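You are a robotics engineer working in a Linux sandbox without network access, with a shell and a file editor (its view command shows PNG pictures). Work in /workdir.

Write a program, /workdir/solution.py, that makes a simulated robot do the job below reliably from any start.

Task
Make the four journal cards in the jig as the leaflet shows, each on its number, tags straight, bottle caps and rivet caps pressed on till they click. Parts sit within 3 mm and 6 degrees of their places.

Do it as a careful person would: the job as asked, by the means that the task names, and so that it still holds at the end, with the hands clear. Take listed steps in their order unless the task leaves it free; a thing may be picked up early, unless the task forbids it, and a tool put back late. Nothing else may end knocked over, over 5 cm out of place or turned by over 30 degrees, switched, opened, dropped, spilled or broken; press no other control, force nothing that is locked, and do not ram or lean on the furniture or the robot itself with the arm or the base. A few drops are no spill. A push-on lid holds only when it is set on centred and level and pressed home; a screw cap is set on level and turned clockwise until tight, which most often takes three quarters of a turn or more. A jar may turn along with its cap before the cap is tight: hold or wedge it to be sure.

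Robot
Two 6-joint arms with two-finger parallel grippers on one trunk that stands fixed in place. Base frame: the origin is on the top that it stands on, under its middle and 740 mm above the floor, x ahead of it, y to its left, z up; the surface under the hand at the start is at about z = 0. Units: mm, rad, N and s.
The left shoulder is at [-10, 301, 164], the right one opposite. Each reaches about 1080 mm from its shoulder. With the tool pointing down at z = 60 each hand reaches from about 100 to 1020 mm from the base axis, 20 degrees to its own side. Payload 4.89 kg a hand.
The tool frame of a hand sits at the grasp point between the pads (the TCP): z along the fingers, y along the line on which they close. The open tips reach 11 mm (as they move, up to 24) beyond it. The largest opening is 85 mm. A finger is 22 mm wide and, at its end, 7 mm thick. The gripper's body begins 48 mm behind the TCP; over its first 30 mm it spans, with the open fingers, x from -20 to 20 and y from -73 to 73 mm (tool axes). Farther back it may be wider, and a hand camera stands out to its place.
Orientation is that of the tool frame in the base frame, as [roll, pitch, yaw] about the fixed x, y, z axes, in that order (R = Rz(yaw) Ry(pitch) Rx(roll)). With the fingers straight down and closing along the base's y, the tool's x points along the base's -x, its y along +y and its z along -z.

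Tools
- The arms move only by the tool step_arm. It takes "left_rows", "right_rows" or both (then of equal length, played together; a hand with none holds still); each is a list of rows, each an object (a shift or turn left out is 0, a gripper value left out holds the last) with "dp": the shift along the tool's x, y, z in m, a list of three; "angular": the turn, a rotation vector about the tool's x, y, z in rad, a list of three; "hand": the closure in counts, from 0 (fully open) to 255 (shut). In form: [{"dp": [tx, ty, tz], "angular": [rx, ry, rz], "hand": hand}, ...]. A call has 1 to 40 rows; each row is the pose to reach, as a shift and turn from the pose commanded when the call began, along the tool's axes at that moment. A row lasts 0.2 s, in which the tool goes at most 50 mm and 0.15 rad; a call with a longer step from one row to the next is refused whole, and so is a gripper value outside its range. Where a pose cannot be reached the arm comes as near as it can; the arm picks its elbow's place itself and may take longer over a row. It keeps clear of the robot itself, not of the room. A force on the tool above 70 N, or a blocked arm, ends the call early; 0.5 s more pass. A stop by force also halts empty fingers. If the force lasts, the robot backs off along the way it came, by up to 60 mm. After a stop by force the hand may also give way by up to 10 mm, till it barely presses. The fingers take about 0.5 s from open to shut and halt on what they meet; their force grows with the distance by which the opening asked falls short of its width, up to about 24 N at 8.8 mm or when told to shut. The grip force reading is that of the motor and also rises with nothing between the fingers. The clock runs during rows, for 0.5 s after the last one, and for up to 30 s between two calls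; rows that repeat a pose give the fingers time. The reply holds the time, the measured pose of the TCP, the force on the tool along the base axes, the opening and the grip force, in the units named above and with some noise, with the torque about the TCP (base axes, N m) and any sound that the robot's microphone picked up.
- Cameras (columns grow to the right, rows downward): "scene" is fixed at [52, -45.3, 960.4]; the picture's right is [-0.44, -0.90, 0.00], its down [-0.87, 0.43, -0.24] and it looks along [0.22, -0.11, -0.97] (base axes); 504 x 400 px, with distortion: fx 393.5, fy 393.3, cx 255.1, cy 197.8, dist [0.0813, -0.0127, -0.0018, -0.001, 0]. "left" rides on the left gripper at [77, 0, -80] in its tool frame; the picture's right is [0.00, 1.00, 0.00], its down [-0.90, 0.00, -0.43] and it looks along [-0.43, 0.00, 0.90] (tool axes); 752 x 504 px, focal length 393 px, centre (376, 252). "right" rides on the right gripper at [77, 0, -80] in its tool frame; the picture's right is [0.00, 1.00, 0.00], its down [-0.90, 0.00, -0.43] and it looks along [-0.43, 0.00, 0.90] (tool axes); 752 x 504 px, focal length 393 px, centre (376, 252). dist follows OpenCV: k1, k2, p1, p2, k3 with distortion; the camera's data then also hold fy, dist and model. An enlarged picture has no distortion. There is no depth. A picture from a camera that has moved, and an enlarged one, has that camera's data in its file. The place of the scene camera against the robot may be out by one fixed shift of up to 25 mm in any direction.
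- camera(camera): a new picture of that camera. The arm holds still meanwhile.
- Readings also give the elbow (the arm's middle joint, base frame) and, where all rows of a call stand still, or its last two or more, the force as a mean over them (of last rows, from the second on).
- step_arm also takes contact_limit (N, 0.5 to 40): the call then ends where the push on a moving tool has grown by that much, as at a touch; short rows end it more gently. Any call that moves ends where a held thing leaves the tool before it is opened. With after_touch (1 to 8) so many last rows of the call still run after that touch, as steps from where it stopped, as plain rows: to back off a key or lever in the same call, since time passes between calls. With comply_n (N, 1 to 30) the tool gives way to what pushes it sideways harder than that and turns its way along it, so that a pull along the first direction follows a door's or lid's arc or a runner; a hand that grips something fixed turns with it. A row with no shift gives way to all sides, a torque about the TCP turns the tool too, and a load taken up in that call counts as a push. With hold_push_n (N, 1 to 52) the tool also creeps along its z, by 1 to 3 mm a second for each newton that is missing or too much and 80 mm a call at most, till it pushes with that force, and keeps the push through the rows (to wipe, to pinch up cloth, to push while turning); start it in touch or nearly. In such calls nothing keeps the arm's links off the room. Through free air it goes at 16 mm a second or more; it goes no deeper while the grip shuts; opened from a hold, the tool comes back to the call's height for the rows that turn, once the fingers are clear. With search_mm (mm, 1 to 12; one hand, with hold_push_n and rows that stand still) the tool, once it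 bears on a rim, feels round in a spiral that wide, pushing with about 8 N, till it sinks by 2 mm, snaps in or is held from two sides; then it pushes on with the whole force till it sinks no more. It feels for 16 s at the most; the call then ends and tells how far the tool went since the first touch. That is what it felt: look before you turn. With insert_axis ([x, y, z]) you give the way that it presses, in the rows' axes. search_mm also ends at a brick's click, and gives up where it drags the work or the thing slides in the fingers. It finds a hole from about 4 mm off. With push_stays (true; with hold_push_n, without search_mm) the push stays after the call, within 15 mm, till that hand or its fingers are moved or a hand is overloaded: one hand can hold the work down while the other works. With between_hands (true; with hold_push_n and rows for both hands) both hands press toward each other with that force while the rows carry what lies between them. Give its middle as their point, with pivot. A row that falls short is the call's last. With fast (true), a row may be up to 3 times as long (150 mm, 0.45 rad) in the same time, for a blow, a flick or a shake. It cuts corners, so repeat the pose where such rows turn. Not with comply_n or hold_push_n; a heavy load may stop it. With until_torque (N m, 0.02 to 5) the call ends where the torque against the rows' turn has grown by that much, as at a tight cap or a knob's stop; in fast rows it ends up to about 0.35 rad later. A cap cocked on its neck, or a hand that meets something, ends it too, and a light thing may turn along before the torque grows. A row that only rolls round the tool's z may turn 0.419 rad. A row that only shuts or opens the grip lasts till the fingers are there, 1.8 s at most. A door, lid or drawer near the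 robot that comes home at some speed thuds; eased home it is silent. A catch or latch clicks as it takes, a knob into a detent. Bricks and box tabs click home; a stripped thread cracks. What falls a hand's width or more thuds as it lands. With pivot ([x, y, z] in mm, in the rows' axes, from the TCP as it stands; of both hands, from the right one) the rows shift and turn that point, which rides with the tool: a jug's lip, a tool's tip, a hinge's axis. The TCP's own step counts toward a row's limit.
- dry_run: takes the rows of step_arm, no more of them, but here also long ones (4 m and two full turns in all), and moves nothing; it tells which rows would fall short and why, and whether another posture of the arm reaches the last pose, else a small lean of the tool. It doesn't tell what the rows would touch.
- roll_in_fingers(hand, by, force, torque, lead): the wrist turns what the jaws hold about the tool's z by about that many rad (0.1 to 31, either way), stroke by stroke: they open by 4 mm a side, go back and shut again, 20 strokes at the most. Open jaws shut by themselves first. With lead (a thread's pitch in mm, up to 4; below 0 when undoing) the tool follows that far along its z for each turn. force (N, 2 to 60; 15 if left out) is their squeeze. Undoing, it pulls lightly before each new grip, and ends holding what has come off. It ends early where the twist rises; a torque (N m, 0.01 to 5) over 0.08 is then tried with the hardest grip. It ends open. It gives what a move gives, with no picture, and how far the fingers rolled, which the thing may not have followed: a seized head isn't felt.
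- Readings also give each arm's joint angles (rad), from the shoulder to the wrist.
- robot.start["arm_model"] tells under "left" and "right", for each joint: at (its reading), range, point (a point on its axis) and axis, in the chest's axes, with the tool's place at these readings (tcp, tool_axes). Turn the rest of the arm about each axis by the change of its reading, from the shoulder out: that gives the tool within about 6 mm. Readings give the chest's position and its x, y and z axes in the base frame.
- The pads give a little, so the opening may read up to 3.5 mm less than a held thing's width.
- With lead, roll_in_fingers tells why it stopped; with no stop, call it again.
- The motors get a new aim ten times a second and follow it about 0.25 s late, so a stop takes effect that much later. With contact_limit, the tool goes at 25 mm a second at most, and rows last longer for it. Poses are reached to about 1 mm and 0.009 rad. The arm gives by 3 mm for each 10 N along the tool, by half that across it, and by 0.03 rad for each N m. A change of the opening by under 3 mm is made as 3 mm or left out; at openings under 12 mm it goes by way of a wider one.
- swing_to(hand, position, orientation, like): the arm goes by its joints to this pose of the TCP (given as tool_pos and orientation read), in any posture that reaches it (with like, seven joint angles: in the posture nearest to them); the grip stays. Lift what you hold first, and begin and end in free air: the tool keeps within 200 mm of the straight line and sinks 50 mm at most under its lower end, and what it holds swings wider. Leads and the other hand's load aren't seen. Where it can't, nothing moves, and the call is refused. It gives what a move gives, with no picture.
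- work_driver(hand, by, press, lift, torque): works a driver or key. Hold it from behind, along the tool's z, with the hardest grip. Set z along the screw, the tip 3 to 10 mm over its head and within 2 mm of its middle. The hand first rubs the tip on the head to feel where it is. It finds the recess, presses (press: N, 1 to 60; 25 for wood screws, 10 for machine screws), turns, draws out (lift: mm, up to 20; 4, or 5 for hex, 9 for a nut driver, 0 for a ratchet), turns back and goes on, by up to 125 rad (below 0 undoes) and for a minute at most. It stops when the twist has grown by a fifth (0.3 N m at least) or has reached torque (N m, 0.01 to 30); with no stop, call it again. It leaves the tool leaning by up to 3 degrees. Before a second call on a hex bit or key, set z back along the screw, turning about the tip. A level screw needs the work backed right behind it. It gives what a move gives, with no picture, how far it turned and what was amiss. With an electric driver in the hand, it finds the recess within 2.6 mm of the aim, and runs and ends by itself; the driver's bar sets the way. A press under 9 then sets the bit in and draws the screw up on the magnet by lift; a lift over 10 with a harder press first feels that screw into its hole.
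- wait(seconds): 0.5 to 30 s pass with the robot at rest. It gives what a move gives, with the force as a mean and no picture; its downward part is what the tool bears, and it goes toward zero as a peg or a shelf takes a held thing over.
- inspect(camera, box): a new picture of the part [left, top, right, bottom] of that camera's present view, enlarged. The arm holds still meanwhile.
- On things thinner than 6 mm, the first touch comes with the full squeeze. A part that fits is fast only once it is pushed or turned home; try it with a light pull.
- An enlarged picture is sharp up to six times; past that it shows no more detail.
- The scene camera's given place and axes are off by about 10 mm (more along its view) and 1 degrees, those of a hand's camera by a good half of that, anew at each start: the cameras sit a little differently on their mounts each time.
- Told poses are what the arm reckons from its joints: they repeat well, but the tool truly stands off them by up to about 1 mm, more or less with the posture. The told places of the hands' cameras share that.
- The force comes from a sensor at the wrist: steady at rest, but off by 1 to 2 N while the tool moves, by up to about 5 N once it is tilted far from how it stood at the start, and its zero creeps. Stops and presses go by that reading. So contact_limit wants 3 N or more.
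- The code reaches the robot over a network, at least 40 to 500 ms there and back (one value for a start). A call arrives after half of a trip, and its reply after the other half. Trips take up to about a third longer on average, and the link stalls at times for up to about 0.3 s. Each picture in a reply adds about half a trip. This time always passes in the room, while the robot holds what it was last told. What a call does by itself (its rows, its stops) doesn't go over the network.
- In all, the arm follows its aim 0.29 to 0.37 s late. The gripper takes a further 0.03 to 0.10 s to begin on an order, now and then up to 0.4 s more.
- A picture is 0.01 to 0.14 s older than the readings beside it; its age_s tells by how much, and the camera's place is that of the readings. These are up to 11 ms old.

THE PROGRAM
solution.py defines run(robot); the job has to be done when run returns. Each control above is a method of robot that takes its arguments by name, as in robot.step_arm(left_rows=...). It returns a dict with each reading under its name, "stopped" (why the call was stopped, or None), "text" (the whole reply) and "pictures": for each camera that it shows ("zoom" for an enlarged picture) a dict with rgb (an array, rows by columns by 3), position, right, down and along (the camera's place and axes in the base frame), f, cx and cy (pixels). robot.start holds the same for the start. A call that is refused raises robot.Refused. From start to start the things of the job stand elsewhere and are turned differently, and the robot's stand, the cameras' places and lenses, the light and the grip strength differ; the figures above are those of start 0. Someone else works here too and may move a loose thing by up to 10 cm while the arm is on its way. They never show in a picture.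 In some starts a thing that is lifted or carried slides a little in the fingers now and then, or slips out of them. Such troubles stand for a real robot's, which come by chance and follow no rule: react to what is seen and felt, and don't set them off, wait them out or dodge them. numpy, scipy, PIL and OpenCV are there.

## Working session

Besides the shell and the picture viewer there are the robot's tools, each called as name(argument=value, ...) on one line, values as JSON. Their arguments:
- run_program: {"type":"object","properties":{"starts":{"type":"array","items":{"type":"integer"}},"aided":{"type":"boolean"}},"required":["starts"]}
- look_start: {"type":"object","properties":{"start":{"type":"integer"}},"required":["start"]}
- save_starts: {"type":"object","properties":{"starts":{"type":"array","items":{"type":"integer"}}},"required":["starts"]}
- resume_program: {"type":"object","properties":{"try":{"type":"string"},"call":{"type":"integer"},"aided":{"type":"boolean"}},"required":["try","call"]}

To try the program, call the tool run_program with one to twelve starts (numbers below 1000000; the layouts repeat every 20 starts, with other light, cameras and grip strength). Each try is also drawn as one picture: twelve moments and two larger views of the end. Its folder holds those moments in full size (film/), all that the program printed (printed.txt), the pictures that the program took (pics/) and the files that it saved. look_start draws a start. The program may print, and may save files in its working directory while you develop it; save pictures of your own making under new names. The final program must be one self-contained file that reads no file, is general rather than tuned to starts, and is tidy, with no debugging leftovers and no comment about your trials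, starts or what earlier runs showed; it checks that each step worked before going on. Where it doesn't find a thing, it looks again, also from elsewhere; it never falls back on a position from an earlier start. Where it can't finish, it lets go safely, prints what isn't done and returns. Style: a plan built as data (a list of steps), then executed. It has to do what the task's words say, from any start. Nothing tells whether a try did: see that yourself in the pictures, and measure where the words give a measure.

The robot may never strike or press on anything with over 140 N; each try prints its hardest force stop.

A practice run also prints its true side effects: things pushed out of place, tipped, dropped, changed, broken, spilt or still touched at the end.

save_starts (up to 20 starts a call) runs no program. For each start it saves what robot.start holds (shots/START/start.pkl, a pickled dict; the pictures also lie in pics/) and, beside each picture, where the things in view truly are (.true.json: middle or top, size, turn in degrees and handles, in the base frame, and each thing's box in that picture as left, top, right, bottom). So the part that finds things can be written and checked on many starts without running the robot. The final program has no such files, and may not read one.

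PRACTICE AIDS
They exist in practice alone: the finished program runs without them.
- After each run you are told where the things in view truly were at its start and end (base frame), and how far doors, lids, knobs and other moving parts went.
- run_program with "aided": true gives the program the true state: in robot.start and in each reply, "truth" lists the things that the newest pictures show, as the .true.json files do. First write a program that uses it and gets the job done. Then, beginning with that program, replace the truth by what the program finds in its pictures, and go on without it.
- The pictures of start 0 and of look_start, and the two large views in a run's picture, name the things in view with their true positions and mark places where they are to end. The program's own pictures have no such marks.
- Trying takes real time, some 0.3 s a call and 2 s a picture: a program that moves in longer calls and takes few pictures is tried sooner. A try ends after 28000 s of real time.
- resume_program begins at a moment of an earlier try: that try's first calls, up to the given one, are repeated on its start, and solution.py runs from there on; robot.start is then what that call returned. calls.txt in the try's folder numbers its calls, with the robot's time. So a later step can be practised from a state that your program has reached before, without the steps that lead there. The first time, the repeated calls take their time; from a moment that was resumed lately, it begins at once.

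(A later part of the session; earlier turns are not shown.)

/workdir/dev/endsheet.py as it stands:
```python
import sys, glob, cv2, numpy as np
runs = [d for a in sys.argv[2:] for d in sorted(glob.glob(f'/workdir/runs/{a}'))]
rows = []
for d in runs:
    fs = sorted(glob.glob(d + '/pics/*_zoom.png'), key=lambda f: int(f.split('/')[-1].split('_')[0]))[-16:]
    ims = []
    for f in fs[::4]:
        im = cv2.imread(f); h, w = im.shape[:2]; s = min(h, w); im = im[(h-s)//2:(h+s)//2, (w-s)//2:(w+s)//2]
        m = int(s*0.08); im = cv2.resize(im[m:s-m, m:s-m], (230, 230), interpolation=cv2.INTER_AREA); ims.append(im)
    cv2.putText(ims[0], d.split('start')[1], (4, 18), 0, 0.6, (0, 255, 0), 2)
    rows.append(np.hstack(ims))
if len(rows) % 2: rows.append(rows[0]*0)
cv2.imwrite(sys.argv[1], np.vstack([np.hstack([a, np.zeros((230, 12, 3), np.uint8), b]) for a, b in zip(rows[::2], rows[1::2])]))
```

run_program(starts=[212,213,214,215,216,217,218,219,222,223,224,227], aided=false)

```text
start 212: the program ran to its end; ended at 1728 s after 665 calls; force stops 0; side effects: none; picture: runs/040_start212/film.png
truly, at the start (base frame, mm): number eight card middle [371.0, 137.0, 23.0], turned -90.0 degrees; yellow daisy middle [296.0, -358.0, 19.0], turned -87.0 degrees; wish tag middle [439.0, 126.0, 19.0], turned -90.0 degrees; number five card middle [285.0, 137.0, 23.0], turned -90.0 degrees; white daisy middle [432.0, -351.0, 19.0], turned -87.0 degrees; wish tag middle [439.0, 36.0, 19.0], turned -90.0 degrees; number three card middle [371.0, 25.0, 23.0], turned -90.0 degrees; orange daisy middle [228.0, -361.0, 19.0], turned -87.0 degrees; wish tag middle [489.0, 126.0, 19.0], turned -90.0 degrees; number nine card middle [285.0, 25.0, 23.0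], turned -90.0 degrees; pink daisy middle [364.0, -354.0, 19.0], turned -87.0 degrees; wish tag middle [489.0, 36.0, 19.0], turned -90.0 degrees; navy bottle cap middle [231.0, -427.0, 19.0], turned -87.0 degrees; brass rivet cap middle [173.0, -199.0, 5.0], turned -7.0 degrees; navy bottle cap middle [299.0, -424.0, 19.0], turned -87.0 degrees; brass rivet cap middle [593.0, -434.0, 5.0], turned 72.0 degrees
truly, at the end (base frame, mm): number eight card middle [382.0, -105.0, 26.0], turned -90.0 degrees; yellow daisy middle [381.0, -85.0, 25.0], turned -90.0 degrees; wish tag middle [274.0, -128.0, 25.0], turned -91.0 degrees; number five card middle [382.0, -215.0, 26.0], turned -90.0 degrees; white daisy middle [381.0, -194.0, 25.0], turned -89.0 degrees; wish tag middle [367.0, -128.0, 25.0], turned -89.0 degrees; number three card middle [289.0, -105.0, 26.0], turned -90.0 degrees; orange daisy middle [289.0, -85.0, 25.0], turned -90.0 degrees; wish tag middle [275.0, -237.0, 25.0], turned -90.0 degrees; number nine card middle [290.0, -214.0, 26.0], turned -90.0 degrees; pink daisy middle [290.0, -194.0, 25.0], turned -90.0 degrees; wish tag middle [367.0, -238.0, 25.0], turned -89.0 degrees; navy bottle cap middle [290.0, -194.0, 30.0], turned -89.0 degrees; brass rivet cap middle [367.0, -226.0, 31.0], turned -93.0 degrees; navy bottle cap middle [289.0, -85.0, 30.0], turned -91.0 degrees; brass rivet cap middle [554.0, -354.0, 5.0], turned 34.0 degrees
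Mishap: rivet cap on card 9 (the rivet cap is not in the fingers).
Mishap: rivet cap on card 9 (neither hand can get at the rivet cap).
Mishap: rivet cap on card 9 (neither hand can get at the rivet cap).
Mishap: rivet cap on card 9 (neither hand can get at the rivet cap).
Mishap: rivet cap on card 9 (neither hand can get at the rivet cap).
Mishap: rivet cap on card 9 (neither hand can get at the rivet cap).
Mishap: rivet cap on card 9 (neither hand can get at the rivet cap).
Mishap: rivet cap on card 9 (neither hand can get at the rivet cap).
Mishap: rivet cap on card 9 (neither hand can get at the rivet cap).
Mishap: rivet cap on card 9 (neither hand can get at the rivet cap).
Mishap: rivet cap on card 9 (neither hand can get at the rivet cap).
Mishap: rivet cap on card 9 (neither hand can get at the rivet cap).
Mishap: rivet cap on card 9 (neither hand can get at the rivet cap).
Mishap: rivet cap on card 9 (neither hand can get at the rivet cap).
Mishap: rivet cap on card 9 (neither hand can get at the rivet cap).
Mishap: rivet cap on card 9 (neither hand can get at the rivet cap).
Mishap: rivet cap on card 9 (neither hand can get at the rivet cap).
Mishap: rivet cap on card 9 (neither hand can get at the rivet cap).
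Mishap: rivet cap on card 9 (neither hand can get at the rivet cap).
Mishap: rivet cap on card 9 (neither hand can get at the rivet cap).
Mishap: rivet cap on card 9 (neither hand can get at the rivet cap).
Mishap: rivet cap on card 9 (neither hand can get at the rivet cap).
Mishap: rivet cap on card 9 (neither hand can get at the rivet cap).
Mishap: rivet cap on card 9 (neither hand can get at the rivet cap).
Not done: rivet cap on card 9 (neither hand can get at the rivet cap).

start 213: the program ran to its end; ended at 994 s after 567 calls; force stops 0; side effects: none; picture: runs/040_start213/film.png
truly, at the start (base frame, mm): number eight card middle [343.0, -154.0, 23.0], turned -96.0 degrees; yellow daisy middle [276.0, -631.0, 19.0], turned -89.0 degrees; wish tag middle [410.0, -172.0, 19.0], turned -96.0 degrees; number five card middle [257.0, -145.0, 23.0], turned -96.0 degrees; white daisy middle [412.0, -627.0, 19.0], turned -89.0 degrees; wish tag middle [400.0, -261.0, 19.0], turned -96.0 degrees; number three card middle [332.0, -265.0, 23.0], turned -96.0 degrees; orange daisy middle [209.0, -632.0, 19.0], turned -89.0 degrees; wish tag middle [459.0, -177.0, 19.0], turned -96.0 degrees; number nine card middle [246.0, -256.0, 23.0], turned -96.0 degrees; pink daisy middle [344.0, -629.0, 19.0], turned -89.0 degrees; wish tag middle [450.0, -266.0, 19.0], turned -96.0 degrees; navy bottle cap middle [210.0, -698.0, 19.0], turned -89.0 degrees; brass rivet cap middle [411.0, -801.0, 5.0], turned -41.0 degrees; navy bottle cap middle [278.0, -697.0, 19.0], turned -89.0 degrees; brass rivet cap middle [318.0, -747.0, 14.0], turned 31.0 degrees
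truly, at the end (base frame, mm): number eight card middle [381.0, -404.0, 26.0], turned -90.0 degrees; yellow daisy middle [381.0, -384.0, 25.0], turned -90.0 degrees; wish tag middle [274.0, -428.0, 25.0], turned -91.0 degrees; number five card middle [382.0, -515.0, 26.0], turned -90.0 degrees; white daisy middle [382.0, -495.0, 25.0], turned -91.0 degrees; wish tag middle [367.0, -428.0, 25.0], turned -90.0 degrees; number three card middle [290.0, -405.0, 26.0], turned -90.0 degrees; orange daisy middle [289.0, -384.0, 25.0], turned -90.0 degrees; wish tag middle [274.0, -538.0, 25.0], turned -91.0 degrees; number nine card middle [290.0, -515.0, 26.0], turned -90.0 degrees; pink daisy middle [290.0, -494.0, 25.0], turned -89.0 degrees; wish tag middle [367.0, -538.0, 25.0], turned -90.0 degrees; navy bottle cap middle [290.0, -495.0, 30.0], turned -87.0 degrees; brass rivet cap middle [367.0, -526.0, 31.0], turned -130.0 degrees; navy bottle cap middle [290.0, -385.0, 30.0], turned -89.0 degrees; brass rivet cap middle [366.0, -415.0, 31.0], turned -56.0 degrees
All four cards are made.

start 214: the program ran to its end; ended at 1041 s after 596 calls; force stops 0; side effects: none; picture: runs/040_start214/film.png
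truly, at the start (base frame, mm): number eight card middle [322.0, -150.0, 23.0], turned -92.0 degrees; yellow daisy middle [316.0, -637.0, 19.0], turned -90.0 degrees; wish tag middle [389.0, -163.0, 19.0], turned -92.0 degrees; number five card middle [236.0, -148.0, 23.0], turned -92.0 degrees; white daisy middle [452.0, -637.0, 19.0], turned -90.0 degrees; wish tag middle [387.0, -253.0, 19.0], turned -92.0 degrees; number three card middle [318.0, -262.0, 23.0], turned -92.0 degrees; orange daisy middle [248.0, -637.0, 19.0], turned -90.0 degrees; wish tag middle [439.0, -165.0, 19.0], turned -92.0 degrees; number nine card middle [232.0, -260.0, 23.0], turned -92.0 degrees; pink daisy middle [384.0, -637.0, 19.0], turned -90.0 degrees; wish tag middle [437.0, -255.0, 19.0], turned -92.0 degrees; navy bottle cap middle [248.0, -703.0, 19.0], turned -90.0 degrees; brass rivet cap middle [631.0, -759.0, 5.0], turned -12.0 degrees; navy bottle cap middle [316.0, -703.0, 19.0], turned -90.0 degrees; brass rivet cap middle [97.0, -611.0, 5.0], turned 71.0 degrees
truly, at the end (base frame, mm): number eight card middle [382.0, -404.0, 26.0], turned -90.0 degrees; yellow daisy middle [382.0, -384.0, 25.0], turned -91.0 degrees; wish tag middle [275.0, -428.0, 25.0], turned -90.0 degrees; number five card middle [382.0, -514.0, 26.0], turned -90.0 degrees; white daisy middle [382.0, -494.0, 25.0], turned -91.0 degrees; wish tag middle [367.0, -426.0, 25.0], turned -90.0 degrees; number three card middle [290.0, -405.0, 26.0], turned -90.0 degrees; orange daisy middle [290.0, -384.0, 25.0], turned -90.0 degrees; wish tag middle [275.0, -537.0, 25.0], turned -89.0 degrees; number nine card middle [290.0, -514.0, 26.0], turned -90.0 degrees; pink daisy middle [289.0,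 -494.0, 25.0], turned -88.0 degrees; wish tag middle [367.0, -537.0, 25.0], turned -91.0 degrees; navy bottle cap middle [290.0, -385.0, 30.0], turned -89.0 degrees; brass rivet cap middle [275.0, -525.0, 31.0], turned -170.0 degrees; navy bottle cap middle [382.0, -494.0, 30.0], turned -90.0 degrees; brass rivet cap middle [367.0, -415.0, 31.0], turned 142.0 degrees
All four cards are made.

start 215: the program ran to its end; ended at 1370 s after 663 calls; force stops 0; side effects: none; picture: runs/040_start215/film.png
truly, at the start (base frame, mm): number eight card middle [350.0, 156.0, 23.0], turned -91.0 degrees; yellow daisy middle [301.0, -323.0, 19.0], turned -92.0 degrees; wish tag middle [418.0, 144.0, 19.0], turned -91.0 degrees; number five card middle [264.0, 157.0, 23.0], turned -91.0 degrees; white daisy middle [437.0, -329.0, 19.0], turned -92.0 degrees; wish tag middle [416.0, 54.0, 19.0], turned -91.0 degrees; number three card middle [348.0, 44.0, 23.0], turned -91.0 degrees; orange daisy middle [233.0, -321.0, 19.0], turned -92.0 degrees; wish tag middle [468.0, 143.0, 19.0], turned -91.0 degrees; number nine card middle [262.0, 45.0, 23.0], turned -91.0 degrees; pink daisy middle [369.0, -326.0, 19.0], turned -92.0 degrees; wish tag middle [466.0, 53.0, 19.0], turned -91.0 degrees; navy bottle cap middle [231.0, -387.0, 19.0], turned -92.0 degrees; brass rivet cap middle [612.0, -435.0, 5.0], turned 159.0 degrees; navy bottle cap middle [299.0, -389.0, 19.0], turned -92.0 degrees; brass rivet cap middle [226.0, -210.0, 5.0], turned 42.0 degrees
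truly, at the end (base frame, mm): number eight card middle [381.0, -105.0, 26.0], turned -90.0 degrees; yellow daisy middle [381.0, -85.0, 25.0], turned -90.0 degrees; wish tag middle [273.0, -128.0, 25.0], turned -90.0 degrees; number five card middle [382.0, -215.0, 26.0], turned -90.0 degrees; white daisy middle [382.0, -195.0, 25.0], turned -90.0 degrees; wish tag middle [367.0, -128.0, 25.0], turned -89.0 degrees; number three card middle [289.0, -105.0, 26.0], turned -90.0 degrees; orange daisy middle [289.0, -85.0, 25.0], turned -90.0 degrees; wish tag middle [274.0, -238.0, 25.0], turned -90.0 degrees; number nine card middle [290.0, -215.0, 26.0], turned -90.0 degrees; pink daisy middle [290.0, -195.0, 25.0], turned -91.0 degrees; wish tag middle [367.0, -238.0, 25.0], turned -90.0 degrees; navy bottle cap middle [290.0, -195.0, 30.0], turned -90.0 degrees; brass rivet cap middle [275.0, -226.0, 31.0], turned 17.0 degrees; navy bottle cap middle [289.0, -85.0, 30.0], turned -91.0 degrees; brass rivet cap middle [366.0, -116.0, 31.0], turned -41.0 degrees
Mishap: card 8 (the card 8 is not in the fingers).
Mishap: daisy on card 8 (the daisy yellow is not in the fingers).
Mishap: rivet cap on card 3 (the fingertips did not come down on the rivet cap).
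Mishap: rivet cap on card 3 (the rivet cap is not where it was).
All four cards are made.

start 216: the program ran to its end; ended at 987 s after 599 calls; force stops 0; side effects: none; picture: runs/040_start216/film.png
truly, at the start (base frame, mm): number eight card middle [355.0, 161.0, 23.0], turned -93.0 degrees; yellow daisy middle [280.0, -354.0, 19.0], turned -81.0 degrees; wish tag middle [422.0, 146.0, 19.0], turned -93.0 degrees; number five card middle [269.0, 165.0, 23.0], turned -93.0 degrees; white daisy middle [415.0, -333.0, 19.0], turned -81.0 degrees; wish tag middle [417.0, 56.0, 19.0], turned -93.0 degrees; number three card middle [349.0, 49.0, 23.0], turned -93.0 degrees; orange daisy middle [213.0, -364.0, 19.0], turned -81.0 degrees; wish tag middle [472.0, 144.0, 19.0], turned -93.0 degrees; number nine card middle [263.0, 54.0, 23.0], turned -93.0 degrees; pink daisy middle [347.0, -343.0, 19.0], turned -81.0 degrees; wish tag middle [467.0, 54.0, 19.0], turned -93.0 degrees; navy bottle cap middle [223.0, -429.0, 19.0], turned -81.0 degrees; brass rivet cap middle [169.0, -149.0, 5.0], turned -61.0 degrees; navy bottle cap middle [290.0, -419.0, 19.0], turned -81.0 degrees; brass rivet cap middle [492.0, -325.0, 5.0], turned 111.0 degrees
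truly, at the end (base frame, mm): number eight card middle [381.0, -104.0, 26.0], turned -90.0 degrees; yellow daisy middle [382.0, -83.0, 25.0], turned -91.0 degrees; wish tag middle [273.0, -127.0, 25.0], turned -91.0 degrees; number five card middle [381.0, -214.0, 26.0], turned -90.0 degrees; white daisy middle [381.0, -194.0, 25.0], turned -89.0 degrees; wish tag middle [367.0, -126.0, 25.0], turned -89.0 degrees; number three card middle [289.0, -104.0, 26.0], turned -90.0 degrees; orange daisy middle [289.0, -84.0, 25.0], turned -91.0 degrees; wish tag middle [275.0, -237.0, 25.0], turned -88.0 degrees; number nine card middle [289.0, -214.0, 26.0], turned -90.0 degrees; pink daisy middle [290.0, -194.0, 25.0], turned -90.0 degrees; wish tag middle [367.0, -238.0, 25.0], turned -89.0 degrees; navy bottle cap middle [289.0, -194.0, 30.0], turned -95.0 degrees; brass rivet cap middle [274.0, -115.0, 31.0], turned -151.0 degrees; navy bottle cap middle [289.0, -84.0, 30.0], turned -90.0 degrees; brass rivet cap middle [274.0, -225.0, 31.0], turned 22.0 degrees
Mishap: rivet cap on card 3 (the fingers did not close squarely on the rivet cap).
Mishap: rivet cap on card 3 (the rivet cap is not where it was).
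All four cards are made.

start 217: the program ran to its end; ended at 1019 s after 585 calls; force stops 0; side effects: none; picture: runs/040_start217/film.png
truly, at the start (base frame, mm): number eight card middle [342.0, 156.0, 23.0], turned -91.0 degrees; yellow daisy middle [316.0, -337.0, 19.0], turned -90.0 degrees; wish tag middle [409.0, 144.0, 19.0], turned -91.0 degrees; number five card middle [256.0, 157.0, 23.0], turned -91.0 degrees; white daisy middle [452.0, -337.0, 19.0], turned -90.0 degrees; wish tag middle [408.0, 54.0, 19.0], turned -91.0 degrees; number three card middle [340.0, 44.0, 23.0], turned -91.0 degrees; orange daisy middle [248.0, -337.0, 19.0], turned -90.0 degrees; wish tag middle [459.0, 143.0, 19.0], turned -91.0 degrees; pink daisy middle [384.0, -337.0, 19.0], turned -90.0 degrees; wish tag middle [458.0, 53.0, 19.0], turned -91.0 degrees; navy bottle cap middle [248.0, -403.0, 19.0], turned -90.0 degrees; brass rivet cap middle [463.0, -218.0, 5.0], turned 99.0 degrees; navy bottle cap middle [316.0, -403.0, 19.0], turned -90.0 degrees; navy bottle cap middle [384.0, -403.0, 19.0], turned -90.0 degrees; brass rivet cap middle [670.0, -436.0, 5.0], turned -155.0 degrees
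truly, at the end (base frame, mm): number eight card middle [382.0, -104.0, 26.0], turned -90.0 degrees; yellow daisy middle [382.0, -84.0, 25.0], turned -90.0 degrees; wish tag middle [274.0, -127.0, 25.0], turned -90.0 degrees; number five card middle [382.0, -215.0, 26.0], turned -90.0 degrees; white daisy middle [382.0, -195.0, 25.0], turned -89.0 degrees; wish tag middle [366.0, -127.0, 25.0], turned -89.0 degrees; number three card middle [289.0, -104.0, 26.0], turned -90.0 degrees; orange daisy middle [289.0, -84.0, 25.0], turned -90.0 degrees; wish tag middle [274.0, -237.0, 25.0], turned -90.0 degrees; number nine card middle [289.0, -214.0, 26.0], turned -90.0 degrees; pink daisy middle [290.0, -194.0, 25.0], turned -91.0 degrees; wish tag middle [368.0, -238.0, 25.0], turned -88.0 degrees; navy bottle cap middle [289.0, -84.0, 30.0], turned -87.0 degrees; brass rivet cap middle [367.0, -115.0, 31.0], turned 6.0 degrees; navy bottle cap middle [382.0, -195.0, 30.0], turned -91.0 degrees; brass rivet cap middle [367.0, -226.0, 31.0], turned -105.0 degrees
All four cards are made.

start 218: the program ran to its end; ended at 1109 s after 599 calls; force stops 0; side effects: none; picture: runs/040_start218/film.png
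truly, at the start (base frame, mm): number eight card middle [368.0, 151.0, 23.0], turned -92.0 degrees; yellow daisy middle [316.0, -337.0, 19.0], turned -90.0 degrees; wish tag middle [436.0, 137.0, 19.0], turned -92.0 degrees; number five card middle [282.0, 153.0, 23.0], turned -92.0 degrees; white daisy middle [452.0, -337.0, 19.0], turned -90.0 degrees; wish tag middle [433.0, 47.0, 19.0], turned -92.0 degrees; number three card middle [364.0, 39.0, 23.0], turned -92.0 degrees; orange daisy middle [248.0, -337.0, 19.0], turned -90.0 degrees; wish tag middle [486.0, 136.0, 19.0], turned -92.0 degrees; number nine card middle [278.0, 41.0, 23.0], turned -92.0 degrees; pink daisy middle [384.0, -337.0, 19.0], turned -90.0 degrees; wish tag middle [483.0, 46.0, 19.0], turned -92.0 degrees; navy bottle cap middle [248.0, -403.0, 19.0], turned -90.0 degrees; brass rivet cap middle [285.0, -454.0, 14.0], turned 28.0 degrees; navy bottle cap middle [316.0, -403.0, 19.0], turned -90.0 degrees; brass rivet cap middle [454.0, -507.0, 5.0], turned 173.0 degrees
truly, at the end (base frame, mm): number eight card middle [382.0, -104.0, 26.0], turned -90.0 degrees; yellow daisy middle [382.0, -83.0, 25.0], turned -89.0 degrees; wish tag middle [275.0, -127.0, 25.0], turned -91.0 degrees; number five card middle [382.0, -214.0, 26.0], turned -90.0 degrees; white daisy middle [382.0, -193.0, 25.0], turned -90.0 degrees; wish tag middle [367.0, -126.0, 25.0], turned -90.0 degrees; number three card middle [290.0, -104.0, 26.0], turned -90.0 degrees; orange daisy middle [290.0, -84.0, 25.0], turned -90.0 degrees; wish tag middle [274.0, -237.0, 25.0], turned -90.0 degrees; number nine card middle [290.0, -214.0, 26.0], turned -90.0 degrees; pink daisy middle [290.0, -194.0, 25.0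], turned -90.0 degrees; wish tag middle [367.0, -236.0, 25.0], turned -90.0 degrees; navy bottle cap middle [290.0, -84.0, 30.0], turned -88.0 degrees; brass rivet cap middle [275.0, -115.0, 31.0], turned -68.0 degrees; navy bottle cap middle [382.0, -194.0, 30.0], turned -90.0 degrees; brass rivet cap middle [275.0, -225.0, 31.0], turned -54.0 degrees
Mishap: rivet cap on card 8 (the rivet cap is not in the fingers).
All four cards are made.

start 219: the program ran to its end; ended at 1209 s after 666 calls; force stops 0; side effects: none; picture: runs/040_start219/film.png
truly, at the start (base frame, mm): number eight card middle [338.0, 146.0, 23.0], turned -93.0 degrees; yellow daisy middle [322.0, -346.0, 19.0], turned -91.0 degrees; wish tag middle [406.0, 132.0, 19.0], turned -93.0 degrees; number five card middle [252.0, 150.0, 23.0], turned -93.0 degrees; white daisy middle [458.0, -348.0, 19.0], turned -91.0 degrees; wish tag middle [402.0, 42.0, 19.0], turned -93.0 degrees; number three card middle [333.0, 35.0, 23.0], turned -93.0 degrees; orange daisy middle [254.0, -345.0, 19.0], turned -91.0 degrees; wish tag middle [456.0, 130.0, 19.0], turned -93.0 degrees; number nine card middle [247.0, 38.0, 23.0], turned -93.0 degrees; pink daisy middle [390.0, -347.0, 19.0], turned -91.0 degrees; wish tag middle [452.0, 40.0, 19.0], turned -93.0 degrees; navy bottle cap middle [253.0, -411.0, 19.0], turned -91.0 degrees; brass rivet cap middle [147.0, -124.0, 5.0], turned -132.0 degrees; navy bottle cap middle [321.0, -412.0, 19.0], turned -91.0 degrees; brass rivet cap middle [478.0, -476.0, 14.0], turned -137.0 degrees
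truly, at the end (base frame, mm): number eight card middle [382.0, -104.0, 26.0], turned -90.0 degrees; yellow daisy middle [382.0, -84.0, 25.0], turned -90.0 degrees; wish tag middle [274.0, -128.0, 25.0], turned -90.0 degrees; number five card middle [382.0, -215.0, 26.0], turned -90.0 degrees; white daisy middle [382.0, -195.0, 25.0], turned -90.0 degrees; wish tag middle [367.0, -127.0, 25.0], turned -90.0 degrees; number three card middle [289.0, -105.0, 26.0], turned -90.0 degrees; orange daisy middle [289.0, -85.0, 25.0], turned -91.0 degrees; wish tag middle [275.0, -237.0, 25.0], turned -89.0 degrees; number nine card middle [290.0, -214.0, 26.0], turned -90.0 degrees; pink daisy middle [290.0, -194.0, 25.0], turned -90.0 degrees; wish tag middle [366.0, -237.0, 25.0], turned -91.0 degrees; navy bottle cap middle [289.0, -85.0, 30.0], turned -175.0 degrees; brass rivet cap middle [367.0, -115.0, 31.0], turned 131.0 degrees; navy bottle cap middle [382.0, -195.0, 30.0], turned -90.0 degrees; brass rivet cap middle [274.0, -116.0, 31.0], turned -77.0 degrees
Mishap: bottle cap on card 3 (the bottle cap is not in the fingers).
All four cards are made.

start 222: the program ran to its end; ended at 1527 s after 703 calls; force stops 0; side effects: none; picture: runs/040_start222/film.png
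truly, at the start (base frame, mm): number eight card middle [356.0, 151.0, 23.0], turned -91.0 degrees; yellow daisy middle [316.0, -337.0, 19.0], turned -90.0 degrees; wish tag middle [424.0, 139.0, 19.0], turned -91.0 degrees; number five card middle [270.0, 152.0, 23.0], turned -91.0 degrees; white daisy middle [452.0, -337.0, 19.0], turned -90.0 degrees; wish tag middle [423.0, 49.0, 19.0], turned -91.0 degrees; number three card middle [355.0, 39.0, 23.0], turned -91.0 degrees; orange daisy middle [248.0, -337.0, 19.0], turned -90.0 degrees; wish tag middle [474.0, 139.0, 19.0], turned -91.0 degrees; number nine card middle [269.0, 40.0, 23.0], turned -91.0 degrees; pink daisy middle [384.0, -337.0, 19.0], turned -90.0 degrees; wish tag middle [473.0, 49.0, 19.0], turned -91.0 degrees; navy bottle cap middle [248.0, -403.0, 19.0], turned -90.0 degrees; navy bottle cap middle [316.0, -403.0, 19.0], turned -90.0 degrees; brass rivet cap middle [472.0, -248.0, 5.0], turned 79.0 degrees; navy bottle cap middle [384.0, -403.0, 19.0], turned -90.0 degrees
truly, at the end (base frame, mm): number eight card middle [381.0, -105.0, 26.0], turned -90.0 degrees; yellow daisy middle [382.0, -85.0, 25.0], turned -90.0 degrees; wish tag middle [274.0, -128.0, 25.0], turned -90.0 degrees; number five card middle [381.0, -214.0, 26.0], turned -90.0 degrees; white daisy middle [380.0, -194.0, 25.0], turned -90.0 degrees; wish tag middle [366.0, -127.0, 25.0], turned -92.0 degrees; number three card middle [289.0, -104.0, 26.0], turned -90.0 degrees; orange daisy middle [290.0, -85.0, 25.0], turned -89.0 degrees; wish tag middle [274.0, -237.0, 25.0], turned -91.0 degrees; number nine card middle [289.0, -214.0, 26.0], turned -90.0 degrees; pink daisy middle [289.0, -194.0, 25.0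], turned -90.0 degrees; wish tag middle [365.0, -237.0, 25.0], turned -91.0 degrees; navy bottle cap middle [289.0, -84.0, 30.0], turned -89.0 degrees; brass rivet cap middle [366.0, -225.0, 31.0], turned -129.0 degrees; navy bottle cap middle [381.0, -194.0, 30.0], turned -90.0 degrees; brass rivet cap middle [366.0, -116.0, 31.0], turned -11.0 degrees
Mishap: tag on card 5 (the tag is not in the fingers).
Mishap: rivet cap on card 3 (the rivet cap is not where it was).
All four cards are made.

start 223: the program ran to its end; ended at 1035 s after 586 calls; force stops 0; side effects: none; picture: runs/040_start223/film.png
truly, at the start (base frame, mm): number eight card middle [279.0, 137.0, 23.0], turned -87.0 degrees; yellow daisy middle [316.0, -337.0, 19.0], turned -90.0 degrees; wish tag middle [347.0, 129.0, 19.0], turned -87.0 degrees; number five card middle [193.0, 133.0, 23.0], turned -87.0 degrees; white daisy middle [452.0, -337.0, 19.0], turned -90.0 degrees; wish tag middle [351.0, 39.0, 19.0], turned -87.0 degrees; number three card middle [284.0, 25.0, 23.0], turned -87.0 degrees; orange daisy middle [248.0, -337.0, 19.0], turned -90.0 degrees; wish tag middle [397.0, 131.0, 19.0], turned -87.0 degrees; number nine card middle [198.0, 21.0, 23.0], turned -87.0 degrees; pink daisy middle [384.0, -337.0, 19.0], turned -90.0 degrees; wish tag middle [401.0, 41.0, 19.0], turned -87.0 degrees; navy bottle cap middle [248.0, -403.0, 19.0], turned -90.0 degrees; brass rivet cap middle [493.0, -183.0, 5.0], turned 70.0 degrees; navy bottle cap middle [316.0, -403.0, 19.0], turned -90.0 degrees; brass rivet cap middle [490.0, -282.0, 5.0], turned -145.0 degrees
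truly, at the end (base frame, mm): number eight card middle [382.0, -105.0, 26.0], turned -90.0 degrees; yellow daisy middle [381.0, -84.0, 25.0], turned -90.0 degrees; wish tag middle [275.0, -128.0, 25.0], turned -90.0 degrees; number five card middle [381.0, -215.0, 26.0], turned -90.0 degrees; white daisy middle [382.0, -194.0, 25.0], turned -90.0 degrees; wish tag middle [367.0, -127.0, 25.0], turned -88.0 degrees; number three card middle [289.0, -105.0, 26.0], turned -90.0 degrees; orange daisy middle [290.0, -85.0, 25.0], turned -90.0 degrees; wish tag middle [274.0, -238.0, 25.0], turned -90.0 degrees; number nine card middle [289.0, -215.0, 26.0], turned -90.0 degrees; pink daisy middle [290.0, -194.0, 25.0], turned -90.0 degrees; wish tag middle [367.0, -237.0, 25.0], turned -90.0 degrees; navy bottle cap middle [289.0, -85.0, 30.0], turned -91.0 degrees; brass rivet cap middle [367.0, -116.0, 31.0], turned -19.0 degrees; navy bottle cap middle [381.0, -195.0, 30.0], turned -89.0 degrees; brass rivet cap middle [366.0, -226.0, 31.0], turned 123.0 degrees
All four cards are made.

start 224: the program ran to its end; ended at 1050 s after 575 calls; force stops 0; side effects: none; picture: runs/040_start224/film.png
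truly, at the start (base frame, mm): number eight card middle [289.0, 141.0, 23.0], turned -85.0 degrees; yellow daisy middle [281.0, -353.0, 19.0], turned -94.0 degrees; wish tag middle [358.0, 136.0, 19.0], turned -85.0 degrees; number five card middle [204.0, 134.0, 23.0], turned -85.0 degrees; white daisy middle [416.0, -362.0, 19.0], turned -94.0 degrees; wish tag middle [366.0, 46.0, 19.0], turned -85.0 degrees; number three card middle [299.0, 30.0, 23.0], turned -85.0 degrees; orange daisy middle [213.0, -348.0, 19.0], turned -94.0 degrees; wish tag middle [408.0, 140.0, 19.0], turned -85.0 degrees; number nine card middle [214.0, 22.0, 23.0], turned -85.0 degrees; pink daisy middle [348.0, -357.0, 19.0], turned -94.0 degrees; wish tag middle [416.0, 51.0, 19.0], turned -85.0 degrees; navy bottle cap middle [208.0, -414.0, 19.0], turned -94.0 degrees; brass rivet cap middle [528.0, -446.0, 5.0], turned 47.0 degrees; navy bottle cap middle [276.0, -419.0, 19.0], turned -94.0 degrees; brass rivet cap middle [457.0, -121.0, 5.0], turned -88.0 degrees
truly, at the end (base frame, mm): number eight card middle [382.0, -105.0, 26.0], turned -90.0 degrees; yellow daisy middle [382.0, -85.0, 25.0], turned -90.0 degrees; wish tag middle [275.0, -128.0, 25.0], turned -90.0 degrees; number five card middle [381.0, -215.0, 26.0], turned -90.0 degrees; white daisy middle [382.0, -194.0, 25.0], turned -89.0 degrees; wish tag middle [366.0, -128.0, 25.0], turned -90.0 degrees; number three card middle [290.0, -105.0, 26.0], turned -90.0 degrees; orange daisy middle [289.0, -85.0, 25.0], turned -60.0 degrees; wish tag middle [274.0, -238.0, 25.0], turned -90.0 degrees; number nine card middle [289.0, -215.0, 26.0], turned -90.0 degrees; pink daisy middle [290.0, -195.0, 25.0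], turned -90.0 degrees; wish tag middle [367.0, -238.0, 25.0], turned -91.0 degrees; navy bottle cap middle [289.0, -195.0, 30.0], turned -89.0 degrees; brass rivet cap middle [274.0, -226.0, 31.0], turned -38.0 degrees; navy bottle cap middle [290.0, -85.0, 30.0], turned -91.0 degrees; brass rivet cap middle [367.0, -116.0, 31.0], turned -179.0 degrees
All four cards are made.

start 227: the program ran to its end; ended at 1078 s after 588 calls; force stops 0; side effects: none; picture: runs/040_start227/film.png
truly, at the start (base frame, mm): number eight card middle [347.0, 150.0, 23.0], turned -94.0 degrees; yellow daisy middle [325.0, -324.0, 19.0], turned -92.0 degrees; wish tag middle [415.0, 135.0, 19.0], turned -94.0 degrees; number five card middle [262.0, 156.0, 23.0], turned -94.0 degrees; white daisy middle [461.0, -329.0, 19.0], turned -92.0 degrees; wish tag middle [409.0, 45.0, 19.0], turned -94.0 degrees; number three card middle [340.0, 38.0, 23.0], turned -94.0 degrees; orange daisy middle [257.0, -322.0, 19.0], turned -92.0 degrees; wish tag middle [464.0, 131.0, 19.0], turned -94.0 degrees; number nine card middle [254.0, 44.0, 23.0], turned -94.0 degrees; pink daisy middle [393.0, -327.0, 19.0], turned -92.0 degrees; wish tag middle [458.0, 41.0, 19.0], turned -94.0 degrees; navy bottle cap middle [255.0, -388.0, 19.0], turned -92.0 degrees; brass rivet cap middle [163.0, -195.0, 5.0], turned -20.0 degrees; navy bottle cap middle [323.0, -390.0, 19.0], turned -92.0 degrees; brass rivet cap middle [445.0, -525.0, 5.0], turned 75.0 degrees
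truly, at the end (base frame, mm): number eight card middle [382.0, -105.0, 26.0], turned -90.0 degrees; yellow daisy middle [382.0, -85.0, 25.0], turned -90.0 degrees; wish tag middle [274.0, -128.0, 25.0], turned -90.0 degrees; number five card middle [382.0, -215.0, 26.0], turned -90.0 degrees; white daisy middle [381.0, -195.0, 25.0], turned -90.0 degrees; wish tag middle [367.0, -128.0, 25.0], turned -90.0 degrees; number three card middle [289.0, -104.0, 26.0], turned -90.0 degrees; orange daisy middle [289.0, -84.0, 25.0], turned -90.0 degrees; wish tag middle [275.0, -238.0, 25.0], turned -89.0 degrees; number nine card middle [289.0, -215.0, 26.0], turned -90.0 degrees; pink daisy middle [289.0, -194.0, 25.0], turned -90.0 degrees; wish tag middle [367.0, -238.0, 25.0], turned -89.0 degrees; navy bottle cap middle [289.0, -84.0, 30.0], turned -89.0 degrees; brass rivet cap middle [367.0, -116.0, 31.0], turned 52.0 degrees; navy bottle cap middle [382.0, -195.0, 30.0], turned -90.0 degrees; brass rivet cap middle [274.0, -226.0, 31.0], turned -11.0 degrees
All four cards are made.
```

```bash
cd /workdir && cp -r src src_v40 && python dev/endsheet.py tmp/a.png '040_*' && ls runs/040_start212 && cat runs/040_start212/printed.txt | head -50 && wc -l solution.py src/*.py
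```

```text
calls.txt
film
film.png
pics
printed.txt
solution.py
Mishap: rivet cap on card 9 (the rivet cap is not in the fingers).
Mishap: rivet cap on card 9 (neither hand can get at the rivet cap).
Mishap: rivet cap on card 9 (neither hand can get at the rivet cap).
Mishap: rivet cap on card 9 (neither hand can get at the rivet cap).
Mishap: rivet cap on card 9 (neither hand can get at the rivet cap).
Mishap: rivet cap on card 9 (neither hand can get at the rivet cap).
Mishap: rivet cap on card 9 (neither hand can get at the rivet cap).
Mishap: rivet cap on card 9 (neither hand can get at the rivet cap).
Mishap: rivet cap on card 9 (neither hand can get at the rivet cap).
Mishap: rivet cap on card 9 (neither hand can get at the rivet cap).
Mishap: rivet cap on card 9 (neither hand can get at the rivet cap).
Mishap: rivet cap on card 9 (neither hand can get at the rivet cap).
Mishap: rivet cap on card 9 (neither hand can get at the rivet cap).
Mishap: rivet cap on card 9 (neither hand can get at the rivet cap).
Mishap: rivet cap on card 9 (neither hand can get at the rivet cap).
Mishap: rivet cap on card 9 (neither hand can get at the rivet cap).
Mishap: rivet cap on card 9 (neither hand can get at the rivet cap).
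Mishap: rivet cap on card 9 (neither hand can get at the rivet cap).
Mishap: rivet cap on card 9 (neither hand can get at the rivet cap).
Mishap: rivet cap on card 9 (neither hand can get at the rivet cap).
Mishap: rivet cap on card 9 (neither hand can get at the rivet cap).
Mishap: rivet cap on card 9 (neither hand can get at the rivet cap).
Mishap: rivet cap on card 9 (neither hand can get at the rivet cap).
Mishap: rivet cap on card 9 (neither hand can get at the rivet cap).
Not done: rivet cap on card 9 (neither hand can get at the rivet cap).
  2081 solution.py
   107 src/a_head.py
   140 src/b_kit.py
   115 src/c_kin.py
    51 src/d_room.py
   354 src/e_shot.py
   255 src/f_hand.py
   122 src/g_hold.py
   337 src/h_cell.py
   244 src/hh_plan.py
   356 src/i_work.py
  4162 total
```

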